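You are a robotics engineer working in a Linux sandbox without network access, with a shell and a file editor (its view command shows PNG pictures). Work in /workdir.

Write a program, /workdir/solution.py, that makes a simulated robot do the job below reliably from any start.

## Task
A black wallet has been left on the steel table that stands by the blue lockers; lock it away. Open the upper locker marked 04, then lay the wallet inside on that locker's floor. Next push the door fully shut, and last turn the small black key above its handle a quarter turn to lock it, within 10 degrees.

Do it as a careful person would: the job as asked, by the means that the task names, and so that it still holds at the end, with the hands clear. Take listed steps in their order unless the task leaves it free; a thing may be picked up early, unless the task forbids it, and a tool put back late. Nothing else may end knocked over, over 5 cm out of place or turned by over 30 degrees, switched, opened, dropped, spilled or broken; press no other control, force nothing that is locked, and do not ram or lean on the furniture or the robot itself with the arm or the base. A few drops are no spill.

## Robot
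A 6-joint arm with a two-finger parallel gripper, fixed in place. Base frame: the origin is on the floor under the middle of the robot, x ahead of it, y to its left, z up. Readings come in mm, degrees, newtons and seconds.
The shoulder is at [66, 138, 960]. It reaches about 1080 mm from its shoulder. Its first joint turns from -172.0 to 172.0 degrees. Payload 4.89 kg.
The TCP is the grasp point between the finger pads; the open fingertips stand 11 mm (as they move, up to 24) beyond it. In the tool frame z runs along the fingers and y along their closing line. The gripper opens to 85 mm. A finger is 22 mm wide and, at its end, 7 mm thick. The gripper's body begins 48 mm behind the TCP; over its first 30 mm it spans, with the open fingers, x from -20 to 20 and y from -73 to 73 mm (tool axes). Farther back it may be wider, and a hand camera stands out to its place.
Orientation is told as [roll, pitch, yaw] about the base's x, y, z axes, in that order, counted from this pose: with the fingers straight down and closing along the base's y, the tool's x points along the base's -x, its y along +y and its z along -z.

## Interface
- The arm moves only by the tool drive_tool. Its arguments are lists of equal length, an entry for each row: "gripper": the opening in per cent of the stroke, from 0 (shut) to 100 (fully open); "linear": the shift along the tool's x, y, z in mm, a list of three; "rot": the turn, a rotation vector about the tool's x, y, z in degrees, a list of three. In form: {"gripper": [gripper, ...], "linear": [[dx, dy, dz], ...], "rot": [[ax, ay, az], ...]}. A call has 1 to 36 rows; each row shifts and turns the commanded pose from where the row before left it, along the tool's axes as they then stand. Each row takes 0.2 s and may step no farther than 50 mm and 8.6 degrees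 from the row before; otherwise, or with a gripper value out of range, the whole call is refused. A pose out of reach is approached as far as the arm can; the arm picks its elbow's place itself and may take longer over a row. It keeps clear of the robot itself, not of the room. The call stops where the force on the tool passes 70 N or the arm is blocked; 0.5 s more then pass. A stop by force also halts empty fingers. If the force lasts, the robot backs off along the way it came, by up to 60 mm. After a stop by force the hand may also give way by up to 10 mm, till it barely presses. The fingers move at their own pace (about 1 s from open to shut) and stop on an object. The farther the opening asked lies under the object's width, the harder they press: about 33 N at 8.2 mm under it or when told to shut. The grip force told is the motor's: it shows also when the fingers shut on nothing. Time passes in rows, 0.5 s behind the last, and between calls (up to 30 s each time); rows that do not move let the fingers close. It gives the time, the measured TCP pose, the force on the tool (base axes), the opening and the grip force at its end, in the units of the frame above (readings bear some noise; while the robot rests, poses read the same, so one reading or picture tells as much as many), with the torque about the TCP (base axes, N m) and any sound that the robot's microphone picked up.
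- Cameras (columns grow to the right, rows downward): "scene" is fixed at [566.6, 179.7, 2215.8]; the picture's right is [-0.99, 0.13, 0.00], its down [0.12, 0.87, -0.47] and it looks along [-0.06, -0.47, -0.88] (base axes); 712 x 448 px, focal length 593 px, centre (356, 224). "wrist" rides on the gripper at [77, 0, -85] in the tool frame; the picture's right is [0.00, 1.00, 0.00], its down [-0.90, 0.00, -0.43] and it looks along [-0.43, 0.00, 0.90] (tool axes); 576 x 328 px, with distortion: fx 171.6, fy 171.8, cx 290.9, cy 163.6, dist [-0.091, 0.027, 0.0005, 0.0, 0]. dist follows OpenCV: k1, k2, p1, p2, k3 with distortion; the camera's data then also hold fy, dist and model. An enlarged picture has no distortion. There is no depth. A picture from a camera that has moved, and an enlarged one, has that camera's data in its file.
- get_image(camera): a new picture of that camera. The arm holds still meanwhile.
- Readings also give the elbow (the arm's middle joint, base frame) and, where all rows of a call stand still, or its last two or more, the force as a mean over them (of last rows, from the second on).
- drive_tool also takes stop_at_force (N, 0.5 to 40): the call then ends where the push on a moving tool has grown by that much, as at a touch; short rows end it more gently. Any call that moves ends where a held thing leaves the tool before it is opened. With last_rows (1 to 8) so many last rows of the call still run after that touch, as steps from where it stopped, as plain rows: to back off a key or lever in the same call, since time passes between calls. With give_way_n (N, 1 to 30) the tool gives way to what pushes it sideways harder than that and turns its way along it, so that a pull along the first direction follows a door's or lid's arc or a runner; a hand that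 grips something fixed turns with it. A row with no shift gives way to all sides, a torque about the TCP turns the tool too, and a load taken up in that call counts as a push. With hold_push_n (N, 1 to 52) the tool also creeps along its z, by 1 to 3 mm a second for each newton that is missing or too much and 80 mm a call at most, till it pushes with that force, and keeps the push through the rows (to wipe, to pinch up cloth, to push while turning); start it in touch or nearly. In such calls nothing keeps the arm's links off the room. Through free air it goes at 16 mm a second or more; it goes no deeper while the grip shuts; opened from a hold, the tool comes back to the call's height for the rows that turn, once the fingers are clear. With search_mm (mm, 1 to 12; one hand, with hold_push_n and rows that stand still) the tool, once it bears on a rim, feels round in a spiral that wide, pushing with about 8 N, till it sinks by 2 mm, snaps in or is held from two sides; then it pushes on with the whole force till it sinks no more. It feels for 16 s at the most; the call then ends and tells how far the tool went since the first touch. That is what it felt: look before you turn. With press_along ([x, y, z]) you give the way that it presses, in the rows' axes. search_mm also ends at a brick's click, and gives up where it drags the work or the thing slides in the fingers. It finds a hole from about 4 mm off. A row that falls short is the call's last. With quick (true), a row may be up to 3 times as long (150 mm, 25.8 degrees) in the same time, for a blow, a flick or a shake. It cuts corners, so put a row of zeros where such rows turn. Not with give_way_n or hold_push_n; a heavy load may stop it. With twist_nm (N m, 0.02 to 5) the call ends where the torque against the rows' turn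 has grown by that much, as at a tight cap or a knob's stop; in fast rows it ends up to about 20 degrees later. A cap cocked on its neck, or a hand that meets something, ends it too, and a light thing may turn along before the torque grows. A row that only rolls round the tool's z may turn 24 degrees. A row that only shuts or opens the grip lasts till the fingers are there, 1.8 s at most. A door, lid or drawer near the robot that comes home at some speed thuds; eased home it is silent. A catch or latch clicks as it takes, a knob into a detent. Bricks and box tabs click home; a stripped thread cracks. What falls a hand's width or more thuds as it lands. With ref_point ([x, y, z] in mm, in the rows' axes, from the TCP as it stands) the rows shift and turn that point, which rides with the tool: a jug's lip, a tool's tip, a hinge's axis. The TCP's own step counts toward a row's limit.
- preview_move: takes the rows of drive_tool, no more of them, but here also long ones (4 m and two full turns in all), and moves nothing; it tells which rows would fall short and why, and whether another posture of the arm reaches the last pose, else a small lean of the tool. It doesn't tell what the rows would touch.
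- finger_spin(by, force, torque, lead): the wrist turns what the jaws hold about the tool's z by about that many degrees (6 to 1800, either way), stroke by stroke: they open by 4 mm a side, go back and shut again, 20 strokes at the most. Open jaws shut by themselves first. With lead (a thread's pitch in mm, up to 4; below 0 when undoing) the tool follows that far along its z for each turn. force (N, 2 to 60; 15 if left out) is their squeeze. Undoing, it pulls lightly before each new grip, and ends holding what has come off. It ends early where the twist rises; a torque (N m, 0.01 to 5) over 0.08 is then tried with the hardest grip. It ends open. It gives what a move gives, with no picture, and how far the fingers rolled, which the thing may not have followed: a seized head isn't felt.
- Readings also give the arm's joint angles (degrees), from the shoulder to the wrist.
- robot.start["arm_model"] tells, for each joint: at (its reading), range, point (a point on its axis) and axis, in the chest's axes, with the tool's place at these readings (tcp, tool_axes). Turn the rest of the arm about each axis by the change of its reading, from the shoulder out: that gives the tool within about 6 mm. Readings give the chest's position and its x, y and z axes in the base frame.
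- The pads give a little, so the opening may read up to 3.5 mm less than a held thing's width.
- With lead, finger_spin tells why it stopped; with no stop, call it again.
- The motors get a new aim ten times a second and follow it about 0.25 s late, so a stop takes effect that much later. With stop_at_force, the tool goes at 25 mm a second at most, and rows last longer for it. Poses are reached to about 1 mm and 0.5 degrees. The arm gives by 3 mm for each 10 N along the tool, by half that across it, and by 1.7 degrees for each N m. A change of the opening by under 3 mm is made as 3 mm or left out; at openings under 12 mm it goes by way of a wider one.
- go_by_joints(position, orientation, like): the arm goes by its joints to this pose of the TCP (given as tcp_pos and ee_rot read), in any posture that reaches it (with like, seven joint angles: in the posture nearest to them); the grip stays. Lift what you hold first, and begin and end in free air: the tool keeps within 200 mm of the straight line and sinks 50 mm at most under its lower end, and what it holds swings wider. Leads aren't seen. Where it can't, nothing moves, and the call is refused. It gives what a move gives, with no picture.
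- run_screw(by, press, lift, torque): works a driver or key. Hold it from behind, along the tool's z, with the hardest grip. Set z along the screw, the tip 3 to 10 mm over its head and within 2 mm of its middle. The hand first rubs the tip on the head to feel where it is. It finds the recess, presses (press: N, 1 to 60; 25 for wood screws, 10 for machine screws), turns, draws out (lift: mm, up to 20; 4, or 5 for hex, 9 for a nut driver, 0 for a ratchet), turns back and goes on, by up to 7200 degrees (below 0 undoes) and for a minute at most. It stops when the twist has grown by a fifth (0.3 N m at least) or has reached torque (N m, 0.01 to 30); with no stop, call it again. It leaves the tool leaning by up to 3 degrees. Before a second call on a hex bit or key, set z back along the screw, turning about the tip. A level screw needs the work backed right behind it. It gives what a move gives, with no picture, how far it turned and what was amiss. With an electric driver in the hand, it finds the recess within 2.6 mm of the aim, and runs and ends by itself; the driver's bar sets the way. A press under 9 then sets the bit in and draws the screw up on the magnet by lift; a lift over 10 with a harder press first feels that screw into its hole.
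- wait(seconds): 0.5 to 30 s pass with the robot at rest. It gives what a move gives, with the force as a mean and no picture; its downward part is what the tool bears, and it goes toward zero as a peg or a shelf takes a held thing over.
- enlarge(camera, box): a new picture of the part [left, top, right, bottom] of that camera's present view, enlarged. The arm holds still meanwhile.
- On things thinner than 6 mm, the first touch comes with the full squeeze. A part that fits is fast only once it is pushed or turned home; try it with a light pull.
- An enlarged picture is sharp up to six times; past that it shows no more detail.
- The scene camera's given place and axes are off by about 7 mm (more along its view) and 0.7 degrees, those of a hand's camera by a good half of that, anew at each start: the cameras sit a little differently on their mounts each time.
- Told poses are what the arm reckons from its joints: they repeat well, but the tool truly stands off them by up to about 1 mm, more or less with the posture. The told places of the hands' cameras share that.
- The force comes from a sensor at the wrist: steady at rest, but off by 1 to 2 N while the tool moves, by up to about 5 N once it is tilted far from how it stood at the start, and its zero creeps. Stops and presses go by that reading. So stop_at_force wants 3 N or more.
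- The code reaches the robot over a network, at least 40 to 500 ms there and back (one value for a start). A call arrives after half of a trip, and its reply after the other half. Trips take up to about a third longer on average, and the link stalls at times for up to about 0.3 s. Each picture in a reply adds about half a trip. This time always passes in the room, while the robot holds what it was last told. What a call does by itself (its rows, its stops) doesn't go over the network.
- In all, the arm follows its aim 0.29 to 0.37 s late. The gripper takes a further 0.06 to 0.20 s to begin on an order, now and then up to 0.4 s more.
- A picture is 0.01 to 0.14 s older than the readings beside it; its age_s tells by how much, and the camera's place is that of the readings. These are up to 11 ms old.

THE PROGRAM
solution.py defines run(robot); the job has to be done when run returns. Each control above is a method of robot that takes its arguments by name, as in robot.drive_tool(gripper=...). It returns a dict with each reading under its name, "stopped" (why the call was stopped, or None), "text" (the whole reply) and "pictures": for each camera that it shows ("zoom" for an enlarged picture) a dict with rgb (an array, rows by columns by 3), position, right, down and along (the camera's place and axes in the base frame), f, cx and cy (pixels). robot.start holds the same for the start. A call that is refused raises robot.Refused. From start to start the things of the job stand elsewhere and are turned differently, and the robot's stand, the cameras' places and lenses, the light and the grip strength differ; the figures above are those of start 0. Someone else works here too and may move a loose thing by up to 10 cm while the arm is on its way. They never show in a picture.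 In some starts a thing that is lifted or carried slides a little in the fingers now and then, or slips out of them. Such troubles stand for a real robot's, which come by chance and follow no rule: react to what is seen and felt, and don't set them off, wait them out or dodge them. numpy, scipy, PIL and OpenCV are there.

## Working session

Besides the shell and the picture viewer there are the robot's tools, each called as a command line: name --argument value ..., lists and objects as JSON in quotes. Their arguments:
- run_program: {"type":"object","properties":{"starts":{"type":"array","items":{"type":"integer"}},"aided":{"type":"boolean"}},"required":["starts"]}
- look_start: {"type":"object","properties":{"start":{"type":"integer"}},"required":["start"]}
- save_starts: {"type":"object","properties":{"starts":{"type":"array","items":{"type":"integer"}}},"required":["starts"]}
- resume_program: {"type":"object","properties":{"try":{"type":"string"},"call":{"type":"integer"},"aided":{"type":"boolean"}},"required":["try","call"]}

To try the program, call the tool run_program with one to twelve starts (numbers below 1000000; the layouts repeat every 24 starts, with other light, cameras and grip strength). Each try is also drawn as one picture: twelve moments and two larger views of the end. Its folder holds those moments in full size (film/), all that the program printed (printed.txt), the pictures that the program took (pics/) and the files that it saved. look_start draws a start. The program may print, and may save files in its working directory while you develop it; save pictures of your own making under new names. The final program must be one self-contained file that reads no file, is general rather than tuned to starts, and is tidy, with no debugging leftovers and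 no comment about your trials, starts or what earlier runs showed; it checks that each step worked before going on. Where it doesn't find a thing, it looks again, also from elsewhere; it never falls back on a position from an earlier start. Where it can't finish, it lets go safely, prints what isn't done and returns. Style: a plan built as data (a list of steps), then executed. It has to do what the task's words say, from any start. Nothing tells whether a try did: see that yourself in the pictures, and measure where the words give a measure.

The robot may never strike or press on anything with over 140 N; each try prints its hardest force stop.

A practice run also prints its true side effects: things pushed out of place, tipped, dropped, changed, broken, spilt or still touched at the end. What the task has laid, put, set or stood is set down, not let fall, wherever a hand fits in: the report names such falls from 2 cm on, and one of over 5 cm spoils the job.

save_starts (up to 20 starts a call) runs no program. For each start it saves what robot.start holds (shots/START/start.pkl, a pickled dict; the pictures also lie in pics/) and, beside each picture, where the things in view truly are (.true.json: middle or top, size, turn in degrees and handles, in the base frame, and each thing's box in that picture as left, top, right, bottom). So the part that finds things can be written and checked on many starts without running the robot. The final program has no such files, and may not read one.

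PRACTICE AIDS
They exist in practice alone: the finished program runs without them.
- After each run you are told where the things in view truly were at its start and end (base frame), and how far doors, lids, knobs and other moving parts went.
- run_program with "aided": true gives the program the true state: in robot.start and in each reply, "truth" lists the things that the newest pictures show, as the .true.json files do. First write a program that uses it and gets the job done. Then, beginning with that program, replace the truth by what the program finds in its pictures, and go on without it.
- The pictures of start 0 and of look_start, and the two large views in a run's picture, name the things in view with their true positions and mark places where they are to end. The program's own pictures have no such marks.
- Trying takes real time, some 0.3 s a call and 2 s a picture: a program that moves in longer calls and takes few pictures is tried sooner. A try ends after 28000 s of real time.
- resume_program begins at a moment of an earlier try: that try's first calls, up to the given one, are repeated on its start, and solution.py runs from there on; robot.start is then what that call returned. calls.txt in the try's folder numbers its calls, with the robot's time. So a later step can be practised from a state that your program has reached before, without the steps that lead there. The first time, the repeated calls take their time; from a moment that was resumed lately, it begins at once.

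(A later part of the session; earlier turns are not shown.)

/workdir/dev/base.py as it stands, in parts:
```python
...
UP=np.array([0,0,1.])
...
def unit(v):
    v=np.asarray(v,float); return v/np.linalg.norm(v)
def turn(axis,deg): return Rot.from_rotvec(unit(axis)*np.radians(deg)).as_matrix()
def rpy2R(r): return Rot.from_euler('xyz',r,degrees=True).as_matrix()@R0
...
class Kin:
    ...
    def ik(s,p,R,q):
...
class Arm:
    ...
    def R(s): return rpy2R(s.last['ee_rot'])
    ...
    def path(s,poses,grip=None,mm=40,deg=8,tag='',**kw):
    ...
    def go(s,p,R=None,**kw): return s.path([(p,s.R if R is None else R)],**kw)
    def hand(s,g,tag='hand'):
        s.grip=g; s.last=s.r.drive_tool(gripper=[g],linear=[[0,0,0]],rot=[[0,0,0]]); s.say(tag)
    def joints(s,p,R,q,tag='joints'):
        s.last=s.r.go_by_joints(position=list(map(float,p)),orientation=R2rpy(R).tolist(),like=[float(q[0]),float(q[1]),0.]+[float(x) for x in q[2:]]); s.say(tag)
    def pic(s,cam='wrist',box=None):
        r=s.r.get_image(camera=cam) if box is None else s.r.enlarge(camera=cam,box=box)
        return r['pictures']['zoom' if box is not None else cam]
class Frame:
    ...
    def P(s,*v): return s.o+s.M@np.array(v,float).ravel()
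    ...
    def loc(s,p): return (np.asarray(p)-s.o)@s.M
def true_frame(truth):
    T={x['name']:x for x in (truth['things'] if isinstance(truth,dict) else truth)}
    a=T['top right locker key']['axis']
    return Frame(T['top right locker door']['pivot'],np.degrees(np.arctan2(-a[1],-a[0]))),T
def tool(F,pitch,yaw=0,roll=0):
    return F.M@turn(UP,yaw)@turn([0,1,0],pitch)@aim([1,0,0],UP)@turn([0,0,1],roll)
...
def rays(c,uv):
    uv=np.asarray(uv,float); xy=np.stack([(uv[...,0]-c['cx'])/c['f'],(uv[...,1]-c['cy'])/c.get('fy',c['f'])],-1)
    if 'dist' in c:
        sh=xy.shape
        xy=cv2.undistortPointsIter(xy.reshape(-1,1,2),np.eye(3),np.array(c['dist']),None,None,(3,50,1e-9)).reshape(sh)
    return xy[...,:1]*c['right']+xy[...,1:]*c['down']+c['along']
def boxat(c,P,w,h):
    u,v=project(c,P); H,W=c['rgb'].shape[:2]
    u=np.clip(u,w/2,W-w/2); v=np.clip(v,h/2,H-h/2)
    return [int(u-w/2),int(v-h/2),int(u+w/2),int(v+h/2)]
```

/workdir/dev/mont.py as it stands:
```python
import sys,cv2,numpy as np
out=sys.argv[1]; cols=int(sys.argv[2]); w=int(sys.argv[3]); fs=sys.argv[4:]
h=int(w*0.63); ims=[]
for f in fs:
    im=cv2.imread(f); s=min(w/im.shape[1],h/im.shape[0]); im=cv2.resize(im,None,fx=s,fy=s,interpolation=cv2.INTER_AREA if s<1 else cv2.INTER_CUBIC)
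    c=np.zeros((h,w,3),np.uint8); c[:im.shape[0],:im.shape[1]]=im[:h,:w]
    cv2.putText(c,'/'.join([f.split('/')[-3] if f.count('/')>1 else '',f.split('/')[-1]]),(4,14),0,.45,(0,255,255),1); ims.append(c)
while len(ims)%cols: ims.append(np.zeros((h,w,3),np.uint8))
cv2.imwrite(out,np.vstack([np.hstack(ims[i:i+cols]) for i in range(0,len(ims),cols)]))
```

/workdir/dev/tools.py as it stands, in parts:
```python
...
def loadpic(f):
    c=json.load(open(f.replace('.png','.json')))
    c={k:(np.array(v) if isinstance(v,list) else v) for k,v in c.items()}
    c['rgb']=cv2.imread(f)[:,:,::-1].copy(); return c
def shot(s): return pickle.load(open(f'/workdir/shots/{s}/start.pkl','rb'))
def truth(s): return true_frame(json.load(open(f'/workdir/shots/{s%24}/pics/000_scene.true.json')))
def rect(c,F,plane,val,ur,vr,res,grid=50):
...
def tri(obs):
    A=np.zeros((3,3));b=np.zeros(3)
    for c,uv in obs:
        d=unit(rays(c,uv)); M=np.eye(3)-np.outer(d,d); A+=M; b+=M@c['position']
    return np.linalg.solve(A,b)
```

View /tmp/m.png

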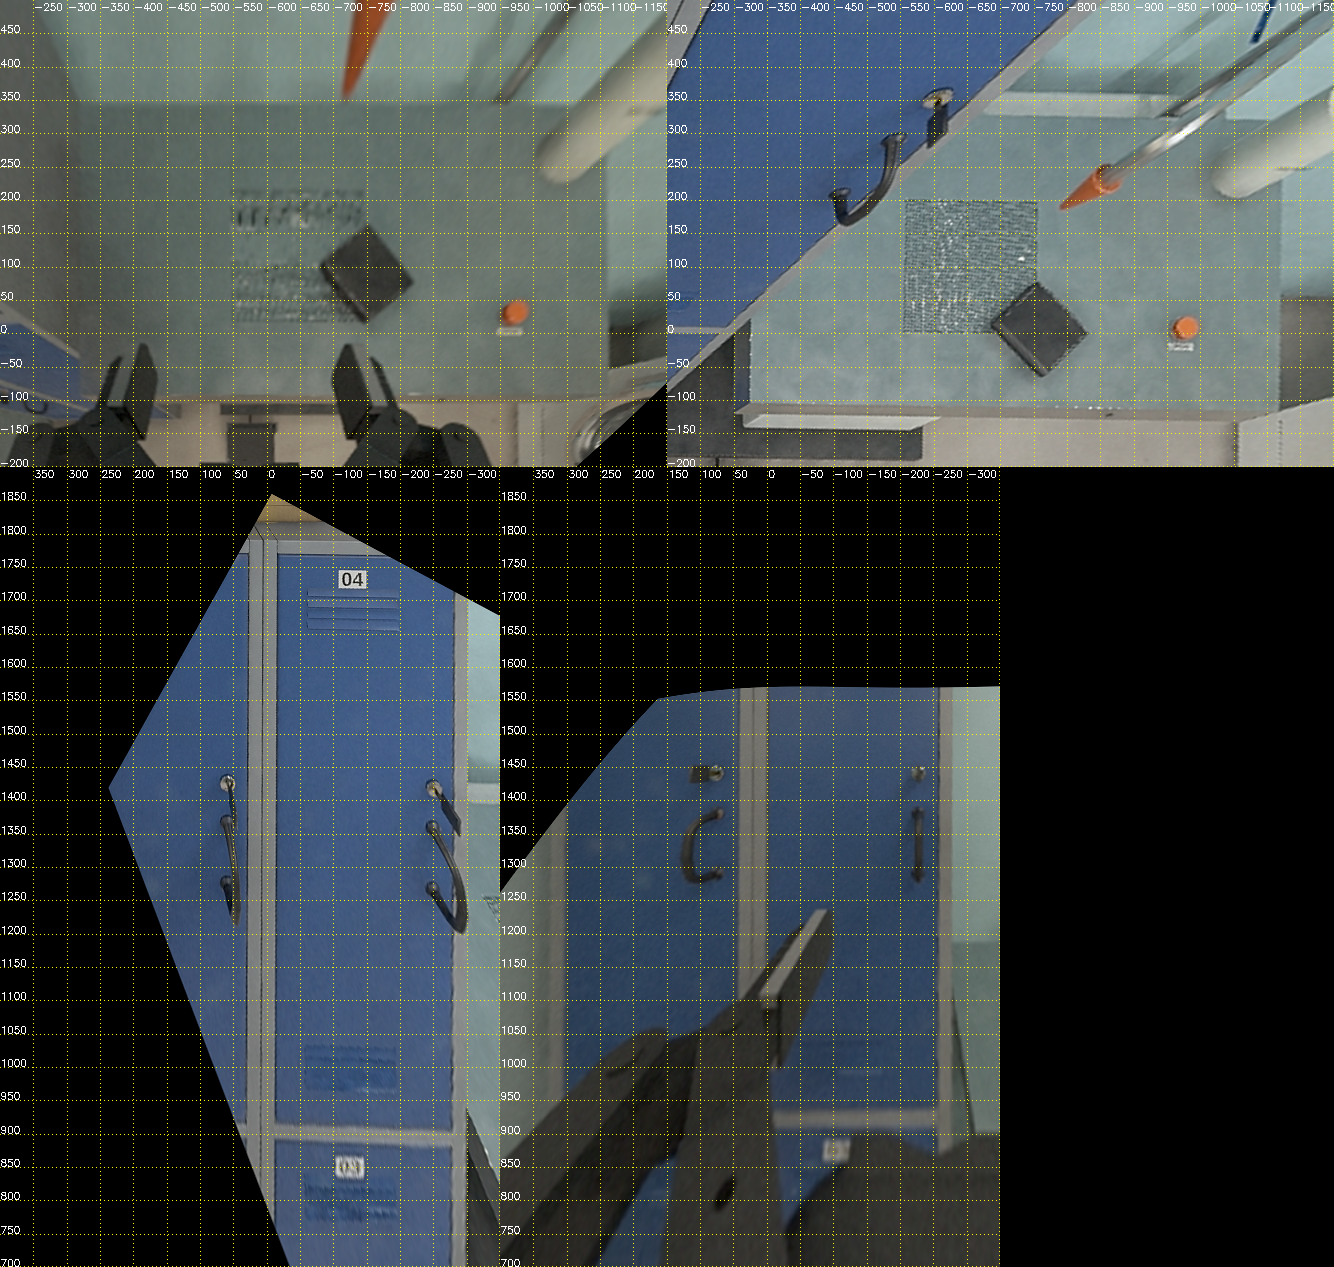

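```bash
cd /workdir; python3 - <<'E'
import sys; sys.path.insert(0,'/workdir/dev')
from tools import *
def tl(obs):
    A=np.zeros((3,3));b=np.zeros(3);L=[]
    for s,uv in obs:
        c=shot(s)['pictures']['scene'];F=truth(s)[0]
        d=unit(rays(c,uv))@F.M; o=F.loc(c['position']); M=np.eye(3)-np.outer(d,d); A+=M; b+=M@o; L.append((M,o))
    p=np.linalg.solve(A,b); return np.round(p),[round(np.linalg.norm(M@(p-o))) for M,o in L]
def tb(obs):
    return np.round(tri([(shot(s)['pictures']['scene'],uv) for s,uv in obs]))
print('nozzle tip',tl([(0,(360,106)),(1,(1180-712,320)),(2,(396,618-448)),(3,(1085-712,594-448)),(4,(379,1032-896)),(5,(1227-712,1229-896)),(9,(1213-712,793-448)),(11,(1055-712,1056-896))]))
print('nozzle top',tl([(0,(360,86)),(1,(1180-712,291)),(2,(396,598-448)),(4,(380,1014-896)),(5,(1230-712,1211-896)),(9,(1217-712,773-448))]))
print('pipe bend',tl([(1,(1195-712,256)),(5,(1241-712,1190-896)),(9,(1230-712,755-448)),(6,(527,342))]))
print('pipe bend2',tl([(1,(1375-712,283)),(5,(1385-712,1250-896)),(2,(409,491-448)),(11,(1041-712,912-896))]))
print('wall foot front',tl([(6,(282,358)),(7,(1036-712,289)),(9,(1018-712,783-448)),(10,(320,1150-896))]))
print('wall foot at locker',tl([(6,(350,349)),(9,(1066-712,773-448)),(10,(374,1143-896))]))
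print('pole foot',tb([(1,(836-712,408)),(6,(168,408)),(7,(876-712,298)),(5,(962-712,1310-896)),(10,(238,1284-896))]))
print('pole head',tb([(1,(828-712,82)),(6,(112,160)),(7,(808-712,98)),(5,(945-712,1080-896)),(9,(825-712,645-448)),(10,(160,1165-896))]))
print('stand corner FR',tb([(1,(944-712,393)),(6,(263,400)),(7,(957-712,309))]))
print('stand corner FL',tb([(1,(945-712,350)),(6,(250,310)),(7,(963-712,228))]))
print('stand corner BR',tb([(1,(818-712,414)),(6,(157,420)),(7,(865-712,308))]))
for s in (1,5,6,7,9,10,16,20):
    d=shot(s); print(s,d['arm_model']['point'][0],d['arm_model']['range'])
E
```

```text
nozzle tip (array([ 116., -653., 1051.]), [5, 15, 8, 6, 15, 20, 11, 19])
nozzle top (array([ 121., -650., 1122.]), [9, 14, 5, 14, 17, 5])
pipe bend (array([ 125., -671., 1212.]), [8, 17, 2, 22])
pipe bend2 (array([ 342., -954., 1212.]), [19, 16, 14, 21])
wall foot front (array([-283.,  311.,  101.]), [29, 21, 23, 15])
wall foot at locker (array([ 10., 289.,  92.]), [24, 6, 27])
pole foot [ -83. -172.  817.]
pole head [ -43. -193. 1576.]
stand corner FR [ 170. -214.  839.]
stand corner FL [162. 155. 799.]
stand corner BR [-124. -176.  798.]
1 [60.0, 0.0, 0.0] [[-170.0, 170.0], [-95.0, 112.0], [0.0, 0.0], [2.0, 164.0], [-66.0, 273.0], [-170.0, 170.0], [-175.0, 175.0]]
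5 [60.0, 0.0, 0.0] [[-170.0, 170.0], [-95.0, 112.0], [0.0, 0.0], [2.0, 164.0], [-66.0, 273.0], [-170.0, 170.0], [-175.0, 175.0]]
6 [60.0, 0.0, 0.0] [[-170.0, 170.0], [-95.0, 112.0], [0.0, 0.0], [2.0, 164.0], [-66.0, 273.0], [-170.0, 170.0], [-175.0, 175.0]]
7 [60.0, 0.0, 0.0] [[-170.0, 170.0], [-95.0, 112.0], [0.0, 0.0], [2.0, 164.0], [-66.0, 273.0], [-170.0, 170.0], [-175.0, 175.0]]
9 [60.0, 0.0, 0.0] [[-170.0, 170.0], [-95.0, 112.0], [0.0, 0.0], [2.0, 164.0], [-66.0, 273.0], [-170.0, 170.0], [-175.0, 175.0]]
10 [60.0, 0.0, 0.0] [[-170.0, 170.0], [-95.0, 112.0], [0.0, 0.0], [2.0, 164.0], [-66.0, 273.0], [-170.0, 170.0], [-175.0, 175.0]]
16 [60.0, 0.0, 0.0] [[-170.0, 170.0], [-95.0, 112.0], [0.0, 0.0], [2.0, 164.0], [-66.0, 273.0], [-170.0, 170.0], [-175.0, 175.0]]
20 [60.0, 0.0, 0.0] [[-170.0, 170.0], [-95.0, 112.0], [0.0, 0.0], [2.0, 164.0], [-66.0, 273.0], [-170.0, 170.0], [-175.0, 175.0]]
```

```bash
cd /workdir; cat > solution.py <<'E'
import sys,os
sys.path.insert(0,'/workdir/dev')
from base import *
def door(F,th,x,y,z): return F.P(turn(UP,-th)@[x,y,z])
def run(robot):
    F,T=true_frame(robot.start['truth'])
    a=Arm(robot); K=Kin(robot.start)
    a.go(a.p+[-80,0,0])
    p=F.P(-160,-226,1338); R=tool(F,0)
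    a.joints(p,R,K.ik(p,R,[-40,-10,90,-10,-90,0]))
    a.go(F.P(-42,-226,1338),R,grip=50,mm=25)
    a.hand(0)
    for th in (.5,1,1.5,2,2.5,3,4,6,10,20,30,40,50,60,70,80,88):
        a.go(door(F,th,-42,-226,1338),tool(F,0,-th*.5),mm=15,tag=str(th))
    a.pic();a.pic('scene')
    a.hand(60)
    a.go(a.p-a.R[:,2]*70)
    a.pic()
    a.go(F.P(-380,-60,1338),tool(F,0,-40))
    a.go(F.P(-300,-160,1200),tool(F,20,0)); a.pic()
    a.go(F.P(-150,-140,1000),tool(F,10,0)); w=a.pic(); a.pic('wrist',boxat(w,F.P(0,-140,960),300,170))
    a.go(F.P(-30,-140,1100),tool(F,30,0)); w=a.pic(); a.pic('scene')
E
```

```text
(no output)
```

run_program --starts '[0]' --aided true

```text
start 0: the program ran to its end; ended at 47 s after 35 calls; force stops 1, the hardest at 96 N; side effects: lockers door4 is still touched; picture: runs/005_start0/film.png
truly, at the start (base frame, mm): top right locker door middle [726.0, -317.0, 1357.0], turned to 0.0 degrees (shut 0.0, open 105.0); wallet middle [344.0, -808.0, 889.0], turned -7.0 degrees; top right locker key middle [655.0, -383.0, 1437.0], turned to 0.0 degrees (shut 90.0, open 0.0)
truly, at the end (base frame, mm): top right locker door middle [683.0, -227.0, 1357.0], turned to 45.4 degrees (shut 0.0, open 105.0); wallet middle [344.0, -808.0, 889.0], turned -7.0 degrees; top right locker key middle [586.0, -223.0, 1437.0], turned to 0.0 degrees (shut 90.0, open 0.0)
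truly, parts that move: top right locker door turns from 0 (shut) to 105 (open) degrees: 0 at the start, 0 to 70.7 on the way, 45.4 at the end; top right locker key turns from 90 (shut) to 0 (open) degrees: 0 at the start, 0 to 0 on the way, 0 at the end; top left locker key turns from 90 (shut) to 0 (open) degrees: 0 at the start, 0 to 0 on the way, 0 at the end; top left locker door turns from 0 (shut) to 105 (open) degrees: 0 at the start, 0 to 0 on the way, 0 at the end
]
10 t 20.3 p [602.3, -316.1, 1338.5] r [-167.3, 89.7, -37.0] F [-3.7, -2.5, 6.8] T [-0.48, -0.65, -0.06] o 11.2 32.7 q [-38.0, -0.0, 83.0, -7.0, -102.0, 0.0]  []
20 t 21.8 p [588.7, -278.5, 1338.3] r [-133.5, 89.8, -8.8] F [-6.1, -2.6, 8.5] T [-0.5, -0.63, 0.03] o 11.2 32.7 q [-31.0, -2.0, 84.0, -8.0, -114.0, 0.0]  []
30 t 23.6 p [581.7, -238.5, 1338.2] r [-77.7, 89.8, 42.2] F [-8.8, -1.8, 6.2] T [-0.67, -0.73, 0.11] o 11.2 33.3 q [-24.0, -1.0, 83.0, -8.0, -126.0, 0.0]  []
40 t 25.1 p [581.8, -198.0, 1337.9] r [-61.4, 90.0, 53.7] F [-9.7, -0.4, 8.6] T [-0.62, -0.62, 0.03] o 11.2 33.2 q [-16.0, 1.0, 81.0, -8.0, -139.0, 0.0]  []
50 t 26.7 p [589.0, -158.5, 1337.9] r [26.3, 90.0, 136.1] F [-13.7, 1.5, 7.3] T [-0.75, -0.59, 0.06] o 11.7 32.8 q [-8.0, 6.0, 76.0, -8.0, -152.0, 0.0]  []
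60 t 28.2 p [602.9, -121.4, 1338.1] r [-32.8, 90.0, 72.2] F [-17.2, 5.0, 8.6] T [-0.69, -0.41, 0.13] o 11.7 33.2 q [-3.0, 12.0, 69.0, -9.0, -162.0, 0.0]  []
70 t 29.8 p [622.1, -88.9, 1337.6] r [40.4, 89.9, 141.5] F [-20.6, 10.6, 7.2] T [-0.72, -0.37, 0.19] o 11.7 32.7 q [2.0, 19.0, 60.0, -12.0, -170.0, 1.0]  []
80 t 30.9 p [623.4, -86.8, 1337.7] r [43.2, 89.9, 144.2] F [-21.9, 12.4, 7.3] T [-0.7, -0.37, 0.18] o 11.7 32.7 q [2.0, 19.0, 60.0, -12.0, -171.0, 1.0]  []
88 t 32.1 p [624.5, -85.3, 1337.8] r [51.2, 89.9, 152.2] F [-25.0, 14.3, 7.0] T [-0.72, -0.4, 0.22] o 11.7 32.8 q [2.0, 20.0, 59.0, -12.0, -171.0, 1.0]  []
hand t 35.6 p [624.5, -85.2, 1337.8] r [0.1, 89.9, 101.3] F [-3.4, 0.2, -4.8] T [-0.73, -0.16, 0.48] o 51.3 0.0 q [2.0, 19.0, 60.0, -12.0, -171.0, 1.0]  []
 t 36.7 p [624.5, -85.2, 1337.7] r [1.1, 89.9, 102.4] F [-3.5, 0.2, -4.9] T [-0.76, -0.18, 0.47] o 51.3 0.1 q [2.0, 19.0, 60.0, -12.0, -171.0, 1.0]  []
 t 38.3 p [624.5, -85.2, 1337.8] r [0.4, 89.9, 101.7] F [-3.6, 0.2, -4.9] T [-0.77, -0.18, 0.49] o 51.3 0.0 q [2.0, 19.0, 60.0, -12.0, -171.0, 1.0]  []
 t 40.4 p [486.7, -120.9, 1199.5] r [0.4, 70.0, 135.2] F [-1.3, 0.2, -2.6] T [-0.29, -0.37, 0.07] o 51.3 0.1 q [-21.0, -16.0, 105.0, -23.0, -113.0, 8.0]  []
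 t 43.2 p [598.0, -210.0, 1009.3] r [0.7, 80.6, 137.1] F [-28.1, 3.5, 20.2] T [-0.54, -0.53, 2.3] o 60.1 19.4 q [-28.0, 6.0, 120.0, 27.0, -105.0, 2.0]  []
 t 45.5 p [603.2, -228.9, 1011.0] r [-10.1, 78.1, 127.8] F [-24.0, 7.2, 11.1] T [-0.21, -0.87, 1.71] o 69.3 20.7 q [-32.0, 7.0, 118.0, 23.0, -100.0, 4.0] STOP:stopped in row 3: the force on the tool passed its limit at 96 N (the readings are from after the stop); the commanded pose is now the measured one []
```

```bash
cd /workdir; head -14 runs/005_start0/printed.txt | cut -c1-170; python3 dev/mont.py /tmp/m.png 2 712 $(ls runs/005_start0/pics/*.png | tail -n +3)
```

```text
 t 1.2 p [430.3, 113.6, 1229.5] r [0.1, -0.2, 0.0] F [0.0, 0.4, 0.4] T [-0.05, 0.01, 0.0] o 85.1 0.1 q [-3.0, -16.0, 91.0, 75.0, 90.0, -3.0]  []
joints t 5.9 p [539.4, -267.5, 1337.7] r [-141.8, 90.0, -6.7] F [-1.8, -0.2, -3.4] T [-0.4, -0.4, 0.17] o 85.1 0.1 q [-42.0, -13.0, 94.0, -9.0, -93.0, 0.0]  []
 t 7.8 p [622.5, -351.4, 1338.8] r [-63.7, 90.0, 71.3] F [-2.3, -0.5, -3.8] T [-0.45, -0.44, 0.24] o 42.9 0.1 q [-43.0, 3.0, 79.0, -8.0, -92.0, 0.0]  []
hand t 9.8 p [622.4, -351.3, 1338.7] r [-131.4, 90.0, 3.6] F [-2.3, -0.4, -3.0] T [-0.2, -0.19, 0.25] o 10.8 32.5 q [-43.0, 3.0, 79.0, -8.0, -92.0, 0.0]  []
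0.5 t 10.9 p [622.2, -351.0, 1338.7] r [-160.6, 90.0, -25.7] F [-0.1, -3.9, -0.8] T [-0.33, -0.33, 0.42] o 10.8 32.5 q [-43.0, 3.0, 79.0, -8.0, -92.0, 0.0]  []
1 t 12.1 p [620.1, -348.1, 1338.6] r [-170.6, 89.9, -36.7] F [2.7, -3.6, -0.5] T [-0.38, -0.39, 0.04] o 10.8 32.8 q [-42.0, 2.0, 80.0, -8.0, -94.0, 0.0]  []
1.5 t 13.2 p [618.6, -345.5, 1338.6] r [-177.6, 89.8, -43.8] F [1.0, -3.7, 2.2] T [-0.42, -0.39, 0.02] o 10.8 33.1 q [-42.0, 2.0, 80.0, -8.0, -94.0, 0.0]  []
2 t 14.4 p [618.2, -344.8, 1338.5] r [153.9, 89.8, -71.7] F [0.4, -3.5, 4.3] T [-0.4, -0.53, -0.01] o 10.8 33.3 q [-42.0, 2.0, 80.0, -8.0, -93.0, -0.0]  []
2.5 t 15.5 p [616.5, -342.2, 1338.4] r [-148.9, 90.0, -14.9] F [-0.1, -2.9, 3.9] T [-0.57, -0.57, 0.07] o 10.8 32.7 q [-42.0, 2.0, 80.0, -8.0, -94.0, 0.0]  []
3 t 16.7 p [615.5, -340.8, 1338.6] r [-31.9, 89.9, 101.7] F [-2.2, -2.7, 5.3] T [-0.6, -0.53, 0.25] o 10.8 32.8 q [-42.0, 2.0, 80.0, -8.0, -95.0, 0.0]  []
4 t 17.8 p [613.8, -337.8, 1338.8] r [-45.6, 89.8, 87.2] F [-2.0, -3.9, 6.5] T [-0.34, -0.31, 0.04] o 10.8 32.0 q [-41.0, 2.0, 81.0, -8.0, -96.0, 0.0]  []
6 t 18.9 p [609.6, -330.8, 1338.5] r [-158.0, 90.0, -26.2] F [-2.3, -3.5, 6.2] T [-0.5, -0.58, -0.03] o 10.8 33.4 q [-40.0, 1.0, 81.0, -8.0, -98.0, 0.0]  []
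10 t 20.3 p [602.3, -316.1, 1338.5] r [-167.3, 89.7, -37.0] F [-3.7, -2.5, 6.8] T [-0.48, -0.65, -0.06] o 11.2 32.7 q [-38.0, -0.0, 83.0, -7.0, -102.0, 0.0]  []
20 t 21.8 p [588.7, -278.5, 1338.3] r [-133.5, 89.8, -8.8] F [-6.1, -2.6, 8.5] T [-0.5, -0.63, 0.03] o 11.2 32.7 q [-31.0, -2.0, 84.0, -8.0, -114.0, 0.0]  []
```

View /tmp/m.png

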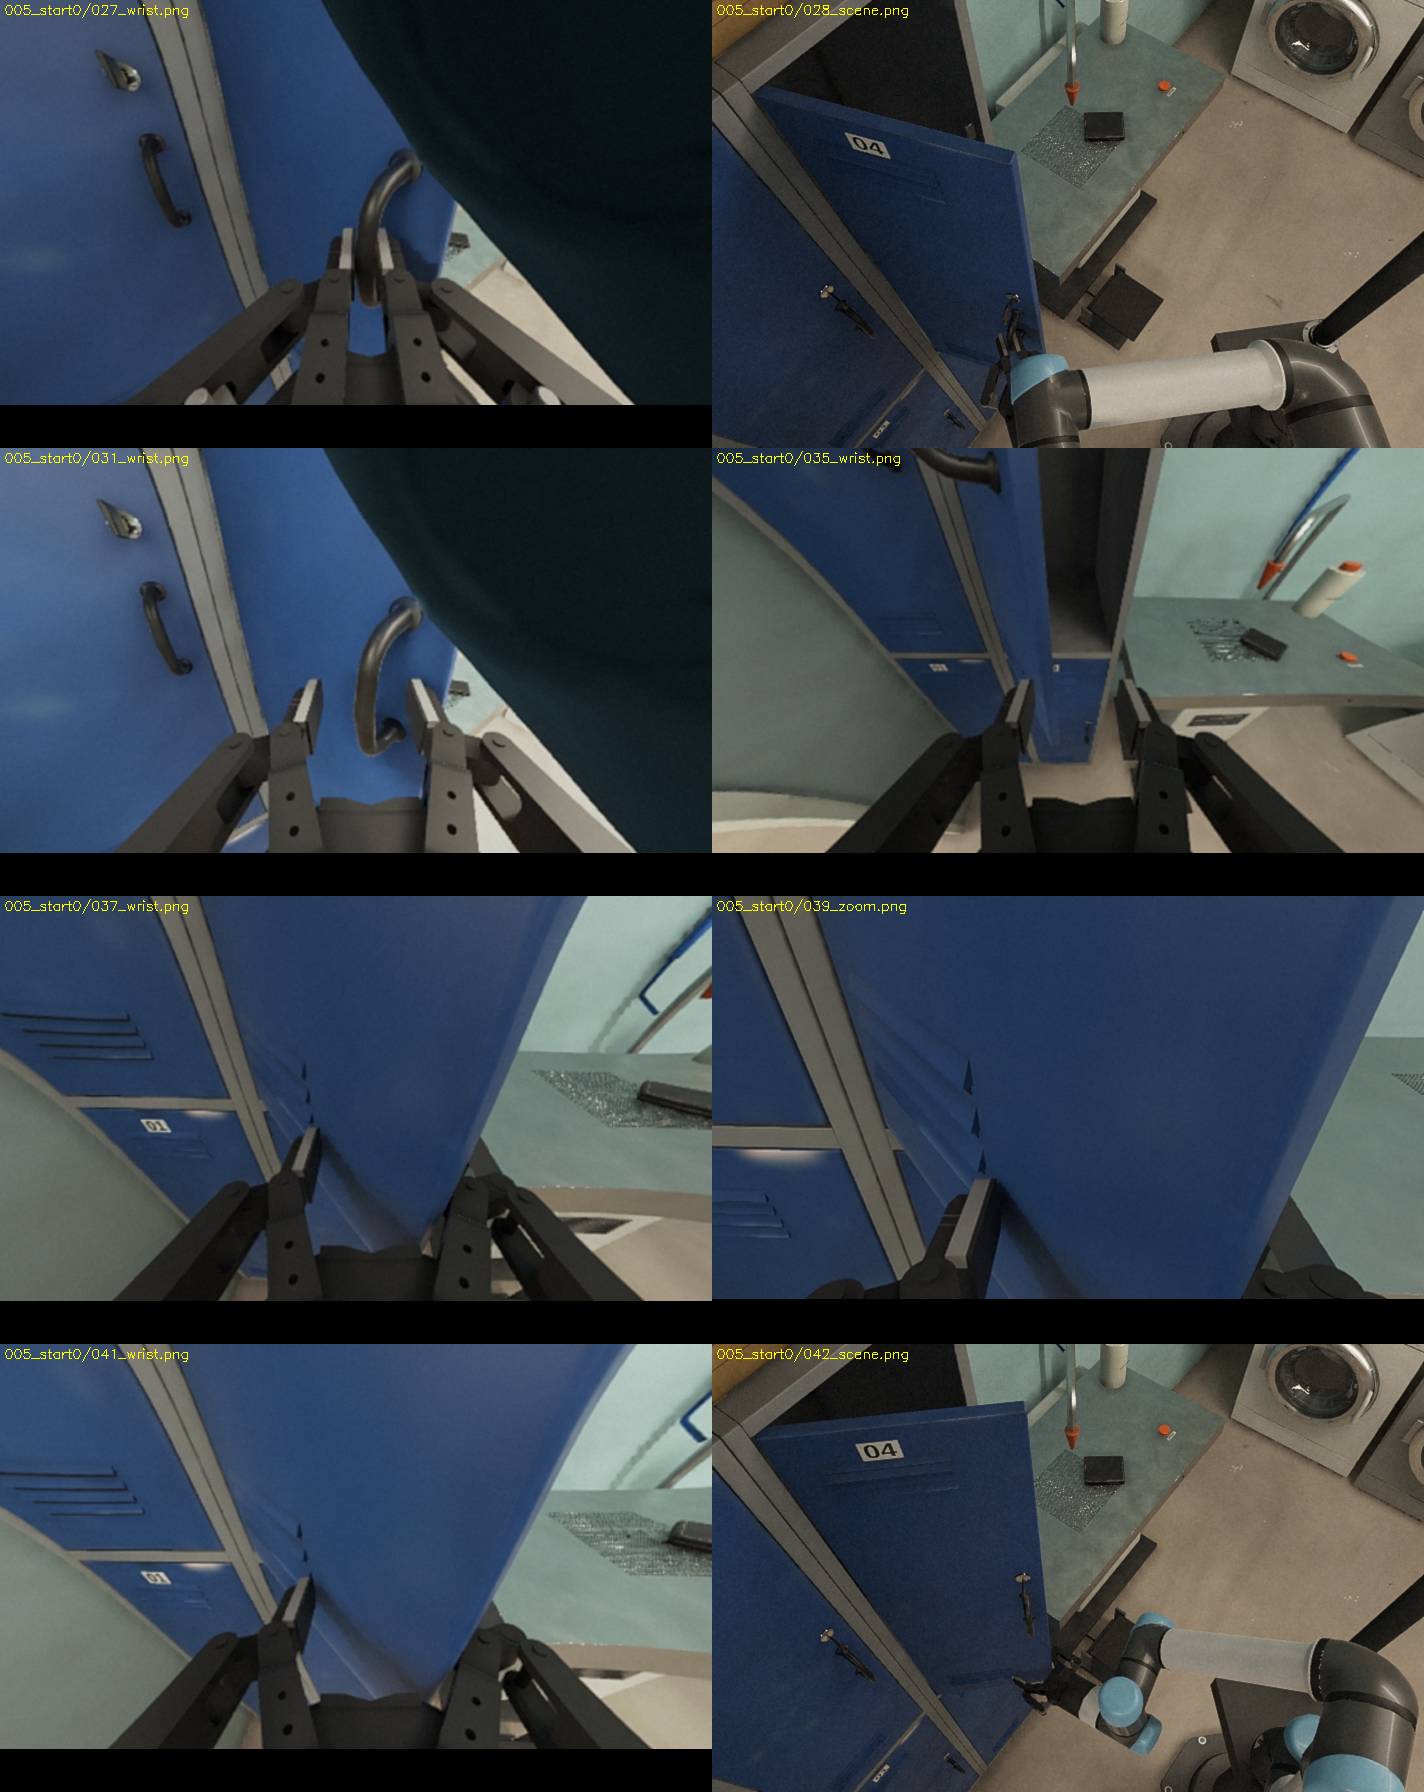

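```bash
cd /workdir; python3 - <<'E'
import sys; sys.path.insert(0,'/workdir/dev')
from tools import *
ims=[]
for s in (7,10,9):
    im=rect(shot(s)['pictures']['scene'],truth(s)[0],'z',0,(900,-1300),(600,-1800),4,grid=200); ims.append(im)
a=np.hstack(ims)
c=loadpic('runs/005_start0/pics/035_wrist.png')
im=cv2.resize(c['rgb'][100:230,240:576,::-1],None,fx=4,fy=4,interpolation=cv2.INTER_CUBIC); im=(255*(im/255.)**.7).astype(np.uint8)
im=np.pad(im,((0,0),(0,a.shape[1]-im.shape[1]),(0,0)))
cv2.imwrite('/tmp/m.png',np.vstack([a,im]))
E
```

```text
(no output)
```

View /tmp/m.png

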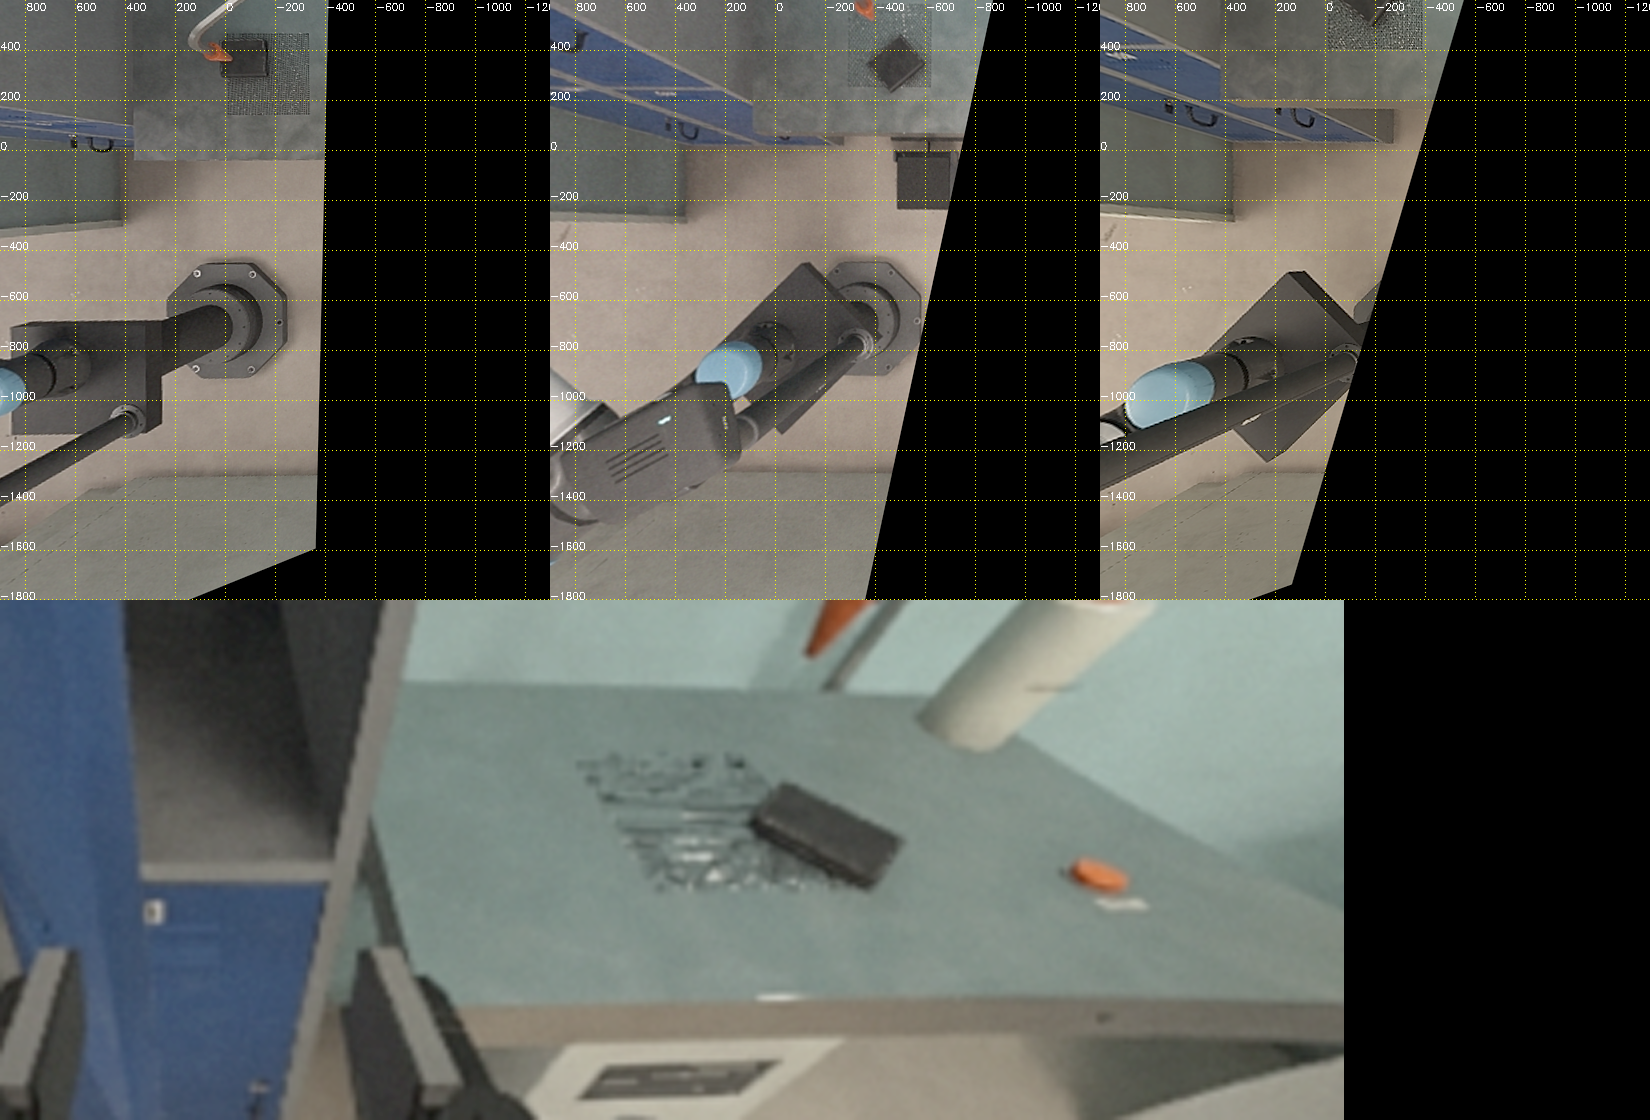

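```bash
cd /workdir; cat > dev/plan.py <<'E'
import numpy as np
from scipy.spatial.transform import Rotation
UP=np.array([0.,0.,1.])
def unit(v):
    v=np.asarray(v,float); return v/np.linalg.norm(v,axis=-1,keepdims=True)
def turn(axis,deg): return Rotation.from_rotvec(unit(axis)*np.radians(deg)).as_matrix()
def dot(a,b): return (a*b).sum(-1)

class Kinematics:
    JOINTS=[0,1,3,4,5,6]
    def __init__(self,start):
        model=start['arm_model']
        point=np.array(model['point'])[self.JOINTS]+start['chest position']
        side=unit(model['axis'][1])
        flat=point-np.outer(point@side,side)
        tool=np.array(model['tcp'])+start['chest position']
        self.base=point[0]
        self.upper=np.linalg.norm(flat[2]-flat[1]); self.fore=np.linalg.norm(flat[3]-flat[2])
        self.offset=(point[4]-point[0])@side
        self.link=np.linalg.norm(point[5]-point[4]); 
        self.hand=100+np.linalg.norm(tool-point[5])
        self.link=100.0
        self.range=np.array(model['range'])[self.JOINTS]
    def forward(self,q):
        q=np.radians(np.atleast_2d(q)); s,c=np.sin,np.cos
        j=[q[:,[i]] for i in range(6)]
        out=np.hstack([c(j[0]),s(j[0]),0*j[0]]); side=np.cross(UP,out)
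        lean=lambda a: out*s(a)+UP*c(a)
        elbow=self.base+self.upper*lean(j[1]); fore=elbow+self.fore*lean(j[1]+j[2])
        link=lean(j[1]+j[2]-j[3]+np.pi/2)
        wrist=fore+self.offset*side+self.link*link
        z=side*c(j[4])+np.cross(side,link)*s(j[4])
        x=-link*c(j[5])-np.cross(z,link)*s(j[5])
        return dict(side=side,elbow=elbow,fore=fore,link=link,wrist=wrist,p=wrist+self.hand*z,R=np.stack([x,np.cross(z,x),z],-1))
    def inverse(self,p,R,flip=-1):
        p=np.atleast_2d(p); R=np.reshape(R,(-1,3,3)); x,z=R[:,:,0],R[:,:,2]
        w=p-self.hand*z-self.base
        with np.errstate(invalid='ignore'):
            j0=np.arctan2(w[:,1],w[:,0])-np.arcsin(self.offset/np.hypot(w[:,0],w[:,1]))
            out=np.stack([np.cos(j0),np.sin(j0),0*j0],-1); side=np.cross(UP,out)
            link=flip*unit(np.cross(z,side))
            f=w-self.link*link; a,h=dot(f,out),f[:,2]
            j2=np.arccos((a*a+h*h-self.upper**2-self.fore**2)/(2*self.upper*self.fore))
            j1=np.arctan2(a,h)-np.arctan2(self.fore*np.sin(j2),self.upper+self.fore*np.cos(j2))
            j3=(j1+j2+np.pi/2-np.arctan2(dot(link,out),link[:,2])+np.radians(76))%(2*np.pi)-np.radians(76)
            j4=flip*np.arccos(dot(z,side))
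            j5=np.arctan2(-dot(x,np.cross(z,link)),-dot(x,link))
        return np.degrees(np.stack([j0,j1,j2,j3,j4,j5],-1))
E
python3 - <<'E'
import sys,re; sys.path.insert(0,'/workdir/dev')
from tools import *
from plan import Kinematics
d=shot(0); K=Kinematics(d); print(vars(K))
for p,r,q in [([510.4, 114.0, 1229.5],[0,0,0],[-2.6,-5,82,77,90,-2.6]),([496.6, -225.0, 1379.7],[109.5, 89.9, -115.5],[-41.1, -19.0, 91.5, -17.4, -93.9, -0.1]),([310.2, -510.4, 1149.4],[-0.4, 60.3, 134.5],[-95.0, 4.0, 92.0, -36.0, -48.0, -31.0]),([622.1, -88.9, 1337.6],[40.4, 89.9, 141.5],[2.0, 19.0, 60.0, -12.0, -170.0, 1.0])]:
    f=K.forward(q); print(f['p'].round(1),p,np.degrees(Rot.from_matrix(f['R'][0].T@rpy2R(r)).magnitude()).round(2),K.inverse(p,rpy2R(r),np.sign(q[4])).round(1),q)
E
```

```text
{'base': array([ 59.9,   0. , 959.9]), 'upper': np.float64(424.9976772479394), 'fore': np.float64(392.0197173843016), 'offset': np.float64(134.03490858380772), 'link': 100.0, 'hand': np.float64(242.00003521126322), 'range': array([[-170.,  170.],
       [ -95.,  112.],
       [   2.,  164.],
       [ -66.,  273.],
       [-170.,  170.],
       [-175.,  175.]])}
[[ 510.5  113.7 1229.5]] [510.4, 114.0, 1229.5] 0.0 [[-2.6 -5.  82.  77.  90.  -2.6]] [-2.6, -5, 82, 77, 90, -2.6]
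[[ 496.7 -225.  1380. ]] [496.6, -225.0, 1379.7] 0.07 [[-41.1 -19.   91.5 -17.5 -93.9  -0.1]] [-41.1, -19.0, 91.5, -17.4, -93.9, -0.1]
[[ 312.4 -510.2 1148.2]] [310.2, -510.4, 1149.4] 0.61 [[-95.2   3.7  92.1 -35.8 -48.2 -30.5]] [-95.0, 4.0, 92.0, -36.0, -48.0, -31.0]
[[ 626.7  -84.6 1335.8]] [622.1, -88.9, 1337.6] 0.91 [[   1.6   18.6   60.3  -11.5 -170.5    0.4]] [2.0, 19.0, 60.0, -12.0, -170.0, 1.0]
```

```bash
cd /workdir; cat >> dev/plan.py <<'E'

def beads(a,b,radius,n):
    return [(a+(b-a)*t,radius) for t in np.linspace(0,1,n)]
def box_distance(points,box):
    low,high=np.array(box,float).T
    d=np.maximum(low-points,points-high)
    return np.linalg.norm(np.maximum(d,0),axis=-1)+np.minimum(d.max(-1),0)
def rod_distance(points,a,b,radius):
    a,b=np.array(a,float),np.array(b,float)
    t=np.clip((points-a)@(b-a)/((b-a)@(b-a)),0,1)
    return np.linalg.norm(points-a-t[...,None]*(b-a),axis=-1)-radius
ROOM_BOXES=[((0,450),(0,330),(0,1800)),((0,450),(-279,-258),(0,1800)),((0,450),(-279,0),(0,935)),
    ((-50,0),(62,86),(1280,1460)),((-90,340),(-1110,-315),(840,880)),((-10,340),(-1110,-315),(0,840)),
    ((-300,450),(345,500),(0,2400)),((450,600),(-2500,500),(0,2400)),((-2000,-1250),(-2500,900),(0,2400))]
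ROOM_RODS=[((120,-650,1065),(120,-650,1210),16),((120,-650,1215),(350,-950,1215),14),((260,-1030,880),(260,-1030,1050),45),((30,-970,880),(30,-970,890),25)]
DOOR_BOXES=[((0,22),(-258,0),(935,1782)),((-50,0),(-236,-216),(1280,1460)),((20,45),(-240,-212),(1400,1460))]
STAND_BOXES=[((-140,170),(-205,180),(0,810)),((-115,25),(-260,-120),(1520,1630))]
STAND_RODS=[((-80,-172,800),(-72,-180,1520),32)]
class Room:
    def __init__(self,kin,frame): self.kin,self.frame=kin,frame
    def clearance(self,q,door=0.,opening=0.,touching=False,detail=False):
        q=np.atleast_2d(q); bad=np.isnan(q).any(1); q=np.nan_to_num(q)
        f=self.kin.forward(q); side,z=f['side'],f['R'][:,:,2]
        base=self.kin.base+0*side
        upper=beads(base+138*side,f['elbow']+138*side,55,7)+beads(f['elbow']-5*side,f['elbow']+150*side,62,3)
        fore=beads(f['elbow'],f['fore'],44,7)
        corner=f['wrist']-self.kin.link*f['link']
        wrist=beads(f['fore']-15*side,corner,45,3)+beads(corner-20*f['link'],f['wrist'],45,3)+beads(f['wrist']-20*z,f['p']-95*z,43,5)
        local=[((80,0,-95),30),((50,0,-115),22),((0,0,-65),25)]
        for s in (-1,1):
            local+=[((0,s*(28+opening/4),-60),24)]
            if not touching: local+=[((0,s*(opening/2+16),-30),17),((0,s*(opening/2+4),-5),13),((0,s*(opening/2+2),12),12)]
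        hand=[(f['p']+f['R']@np.array(c,float),r) for c,r in local]
        def pack(parts): return np.stack([c for c,r in parts],1),np.array([r for c,r in parts])
        pts,rad=pack(upper+fore+wrist+hand)
        inside=self.frame.loc(pts)
        a=np.radians(np.broadcast_to(door,len(q)))[:,None]
        on_door=np.stack([inside[...,0]*np.cos(a)-inside[...,1]*np.sin(a),inside[...,0]*np.sin(a)+inside[...,1]*np.cos(a),inside[...,2]],-1)
        gaps=[box_distance(inside,b) for b in ROOM_BOXES]+[rod_distance(inside,*r) for r in ROOM_RODS]+[box_distance(on_door,b) for b in DOOR_BOXES]
        gaps+=[box_distance(pts,b) for b in STAND_BOXES]+[rod_distance(pts,*r) for r in STAND_RODS]
        G=np.array(gaps)-rad
        far,far_r=pack(wrist[3:]+hand); near,near_r=pack(upper+fore[:-2]+beads(base-150*UP,base+20*UP,68,3))
        own=(np.linalg.norm(far[:,:,None]-near[:,None],axis=-1)-far_r[:,None]-near_r).min((1,2))
        low=np.maximum(self.kin.range[:,0],[-180,-180,10,-180,-165,-180]); high=np.minimum(self.kin.range[:,1],[180,180,180,180,-12,180])
        lim=3*np.minimum(q-low,high-q)
        reach=dot(f['wrist']-base,np.cross(side,UP))-70
        parts=np.vstack([G.min(2),own,lim.T,reach])
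        if detail:
            k,i=np.unravel_index(parts.argmin(),parts.shape)
            names=['leftlk','rwall','lowlk','h02','table','ped','wall','back','cab','nozzle','pipe','bottle','button','door','handle','cam','stand','head','pole','self','j1','j2','j3','j4','j5','j6','reach']
            return (names[k],int(G[k,i].argmin()) if k<len(G) else '',int(i))
        return np.where(bad,-500,parts.min(0))
E
cat > dev/off1.py <<'E'
import sys,itertools; sys.path.insert(0,'/workdir/dev')
from tools import *
from plan import Kinematics,Room
K=Kinematics(shot(0))
seen=set();LAY=[]
for s in range(24):
    F,T=truth(s); k=tuple(np.round(F.o/5))
    if k not in seen: seen.add(k);LAY.append((s,F))
def door(F,th,x,y,z): return F.P(turn(UP,-th)@[x,y,z])
def ev(F,poses,doors,**kw):
    q=K.inverse(np.array([p for p,R in poses]),np.array([R for p,R in poses])); rm=Room(K,F)
    c=rm.clearance(q,np.array(doors),**kw); return c.min(),q,rm
def search(name,gen,grid,**kw):
    print('==',name); S=[]
    cands=list(itertools.product(*grid))
    for s,F in LAY:
        S.append([ev(F,*gen(F,*c),**kw)[0] for c in cands])
    S=np.array(S); w=S.min(0); o=np.argsort(-w)[:4]
    print(' fixed best',[(cands[i],round(w[i])) for i in o])
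    out=[]
    for (s,F),row in zip(LAY,S):
        i=row.argmax(); ps,ds=gen(F,*cands[i]); c,q,rm=ev(F,ps,ds,**kw)
        out.append(f"{s}:{cands[i]}={row[i]:.0f}{rm.clearance(q,np.array(ds),detail=True,**kw)[0]}")
    print(' '.join(out))
if __name__=='__main__':
    print([(s,np.round(F.loc(K.base)[:2]).tolist()) for s,F in LAY])
    for top in (40,50,60,70,80):
        def g(F,pitch,y0,y1):
            ths=np.linspace(0,top,9)
            return [(door(F,t,-42,-226,1338),tool(F,pitch,y0+(y1-y0-top)*t/top)) for t in ths],ths
        search(f'pull {top}',g,[(-20,0,15,30),(-15,0,15,30),(0,15,30,45)],touching=True,opening=12)
    def g(F,r): return [(F.P(x,-226,1442),tool(F,0,0,rr)) for x in(-110,-40) for rr in (r,r+90,r-90)],[0]*6
    search('key',g,[(0,)],touching=True)
E
python3 dev/off1.py
```

```text
[(0, [-688.0, -376.0]), (1, [-520.0, -268.0]), (2, [-620.0, -468.0]), (3, [-570.0, -318.0]), (4, [-638.0, -325.0]), (5, [-638.0, -276.0]), (6, [-520.0, -168.0]), (7, [-620.0, -68.0]), (9, [-687.0, -325.0]), (12, [-620.0, -368.0]), (16, [-687.0, -276.0]), (17, [-637.0, -226.0]), (20, [-588.0, -476.0]), (21, [-637.0, -376.0])]
== pull 40
 fixed best [((15, 0, 15), 16), ((15, -15, 15), 16), ((15, 15, 15), 7), ((-20, -15, 15), 3)]
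0:(0, 0, 15)=30handle 1:(0, -15, 30)=28handle 2:(0, -15, 30)=28handle 3:(0, 0, 15)=30handle 4:(0, 0, 15)=30handle 5:(0, 0, 15)=30handle 6:(0, 0, 0)=32handle 7:(0, 0, 0)=32handle 9:(0, 0, 15)=30handle 12:(0, 0, 15)=30handle 16:(0, 0, 0)=32handle 17:(0, 0, 0)=32handle 20:(0, -15, 30)=28handle 21:(0, 0, 15)=30handle
== pull 50
 fixed best [((15, -15, 30), 10), ((15, 0, 30), -17), ((-20, -15, 0), -18), ((0, -15, 30), -19)]
0:(0, -15, 30)=28handle 1:(0, -15, 45)=24pole 2:(0, -15, 45)=27handle 3:(0, -15, 30)=26pole 4:(0, -15, 30)=28handle 5:(0, -15, 30)=28handle 6:(15, -15, 15)=28handle 7:(0, 0, 0)=32handle 9:(0, -15, 30)=28handle 12:(0, -15, 30)=28handle 16:(0, 0, 15)=30handle 17:(0, 0, 15)=30handle 20:(0, -15, 45)=27handle 21:(0, -15, 30)=28handle
== pull 60
 fixed best [((-20, -15, 0), -10), ((15, -15, 45), -18), ((-20, 0, 0), -20), ((-20, 15, 0), -26)]
0:(0, -15, 45)=27handle 1:(15, -15, 30)=10j4 2:(-20, -15, 45)=23handle 3:(15, -15, 45)=25handle 4:(0, -15, 45)=27handle 5:(0, -15, 45)=27handle 6:(15, -15, 30)=16pole 7:(0, -15, 15)=30handle 9:(0, -15, 45)=27handle 12:(0, -15, 45)=27handle 16:(0, -15, 30)=28handle 17:(0, -15, 30)=28handle 20:(-20, -15, 45)=23handle 21:(0, -15, 45)=27handle
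== pull 70
 fixed best [((-20, -15, 0), -7), ((-20, 0, 0), -21), ((-20, 30, 0), -25), ((-20, 15, 0), -26)]
0:(-20, -15, 45)=23handle 1:(15, -15, 45)=9j4 2:(-20, -15, 45)=20j5 3:(-20, 0, 0)=17j5 4:(-20, -15, 45)=23handle 5:(0, -15, 45)=27handle 6:(15, -15, 45)=9pole 7:(0, -15, 30)=28handle 9:(0, -15, 45)=26j5 12:(-20, -15, 45)=23handle 16:(0, -15, 45)=27handle 17:(0, -15, 45)=27handle 20:(-20, 30, 0)=18j5 21:(-20, -15, 45)=23handle
== pull 80
 fixed best [((-20, -15, 0), -10), ((-20, 0, 0), -17), ((-20, 15, 0), -20), ((-20, -15, 15), -24)]
0:(-20, 15, 0)=19j5 1:(-20, -15, 0)=-10pole 2:(-20, 30, 30)=18j5 3:(-20, -15, 0)=16j4 4:(-20, 15, 0)=19j5 5:(-20, -15, 45)=22j5 6:(-20, -15, 0)=2pole 7:(0, -15, 45)=27handle 9:(-20, -15, 45)=22j5 12:(-20, 0, 15)=17j5 16:(-20, -15, 45)=23handle 17:(-20, -15, 45)=23handle 20:(-20, 0, 30)=16j5 21:(-20, 30, 0)=18door
== key
 fixed best [((0,), 20)]
0:(0,)=26handle 1:(0,)=26handle 2:(0,)=26handle 3:(0,)=26handle 4:(0,)=26handle 5:(0,)=26handle 6:(0,)=20head 7:(0,)=26handle 9:(0,)=26handle 12:(0,)=26handle 16:(0,)=26handle 17:(0,)=26handle 20:(0,)=26handle 21:(0,)=26handle
```

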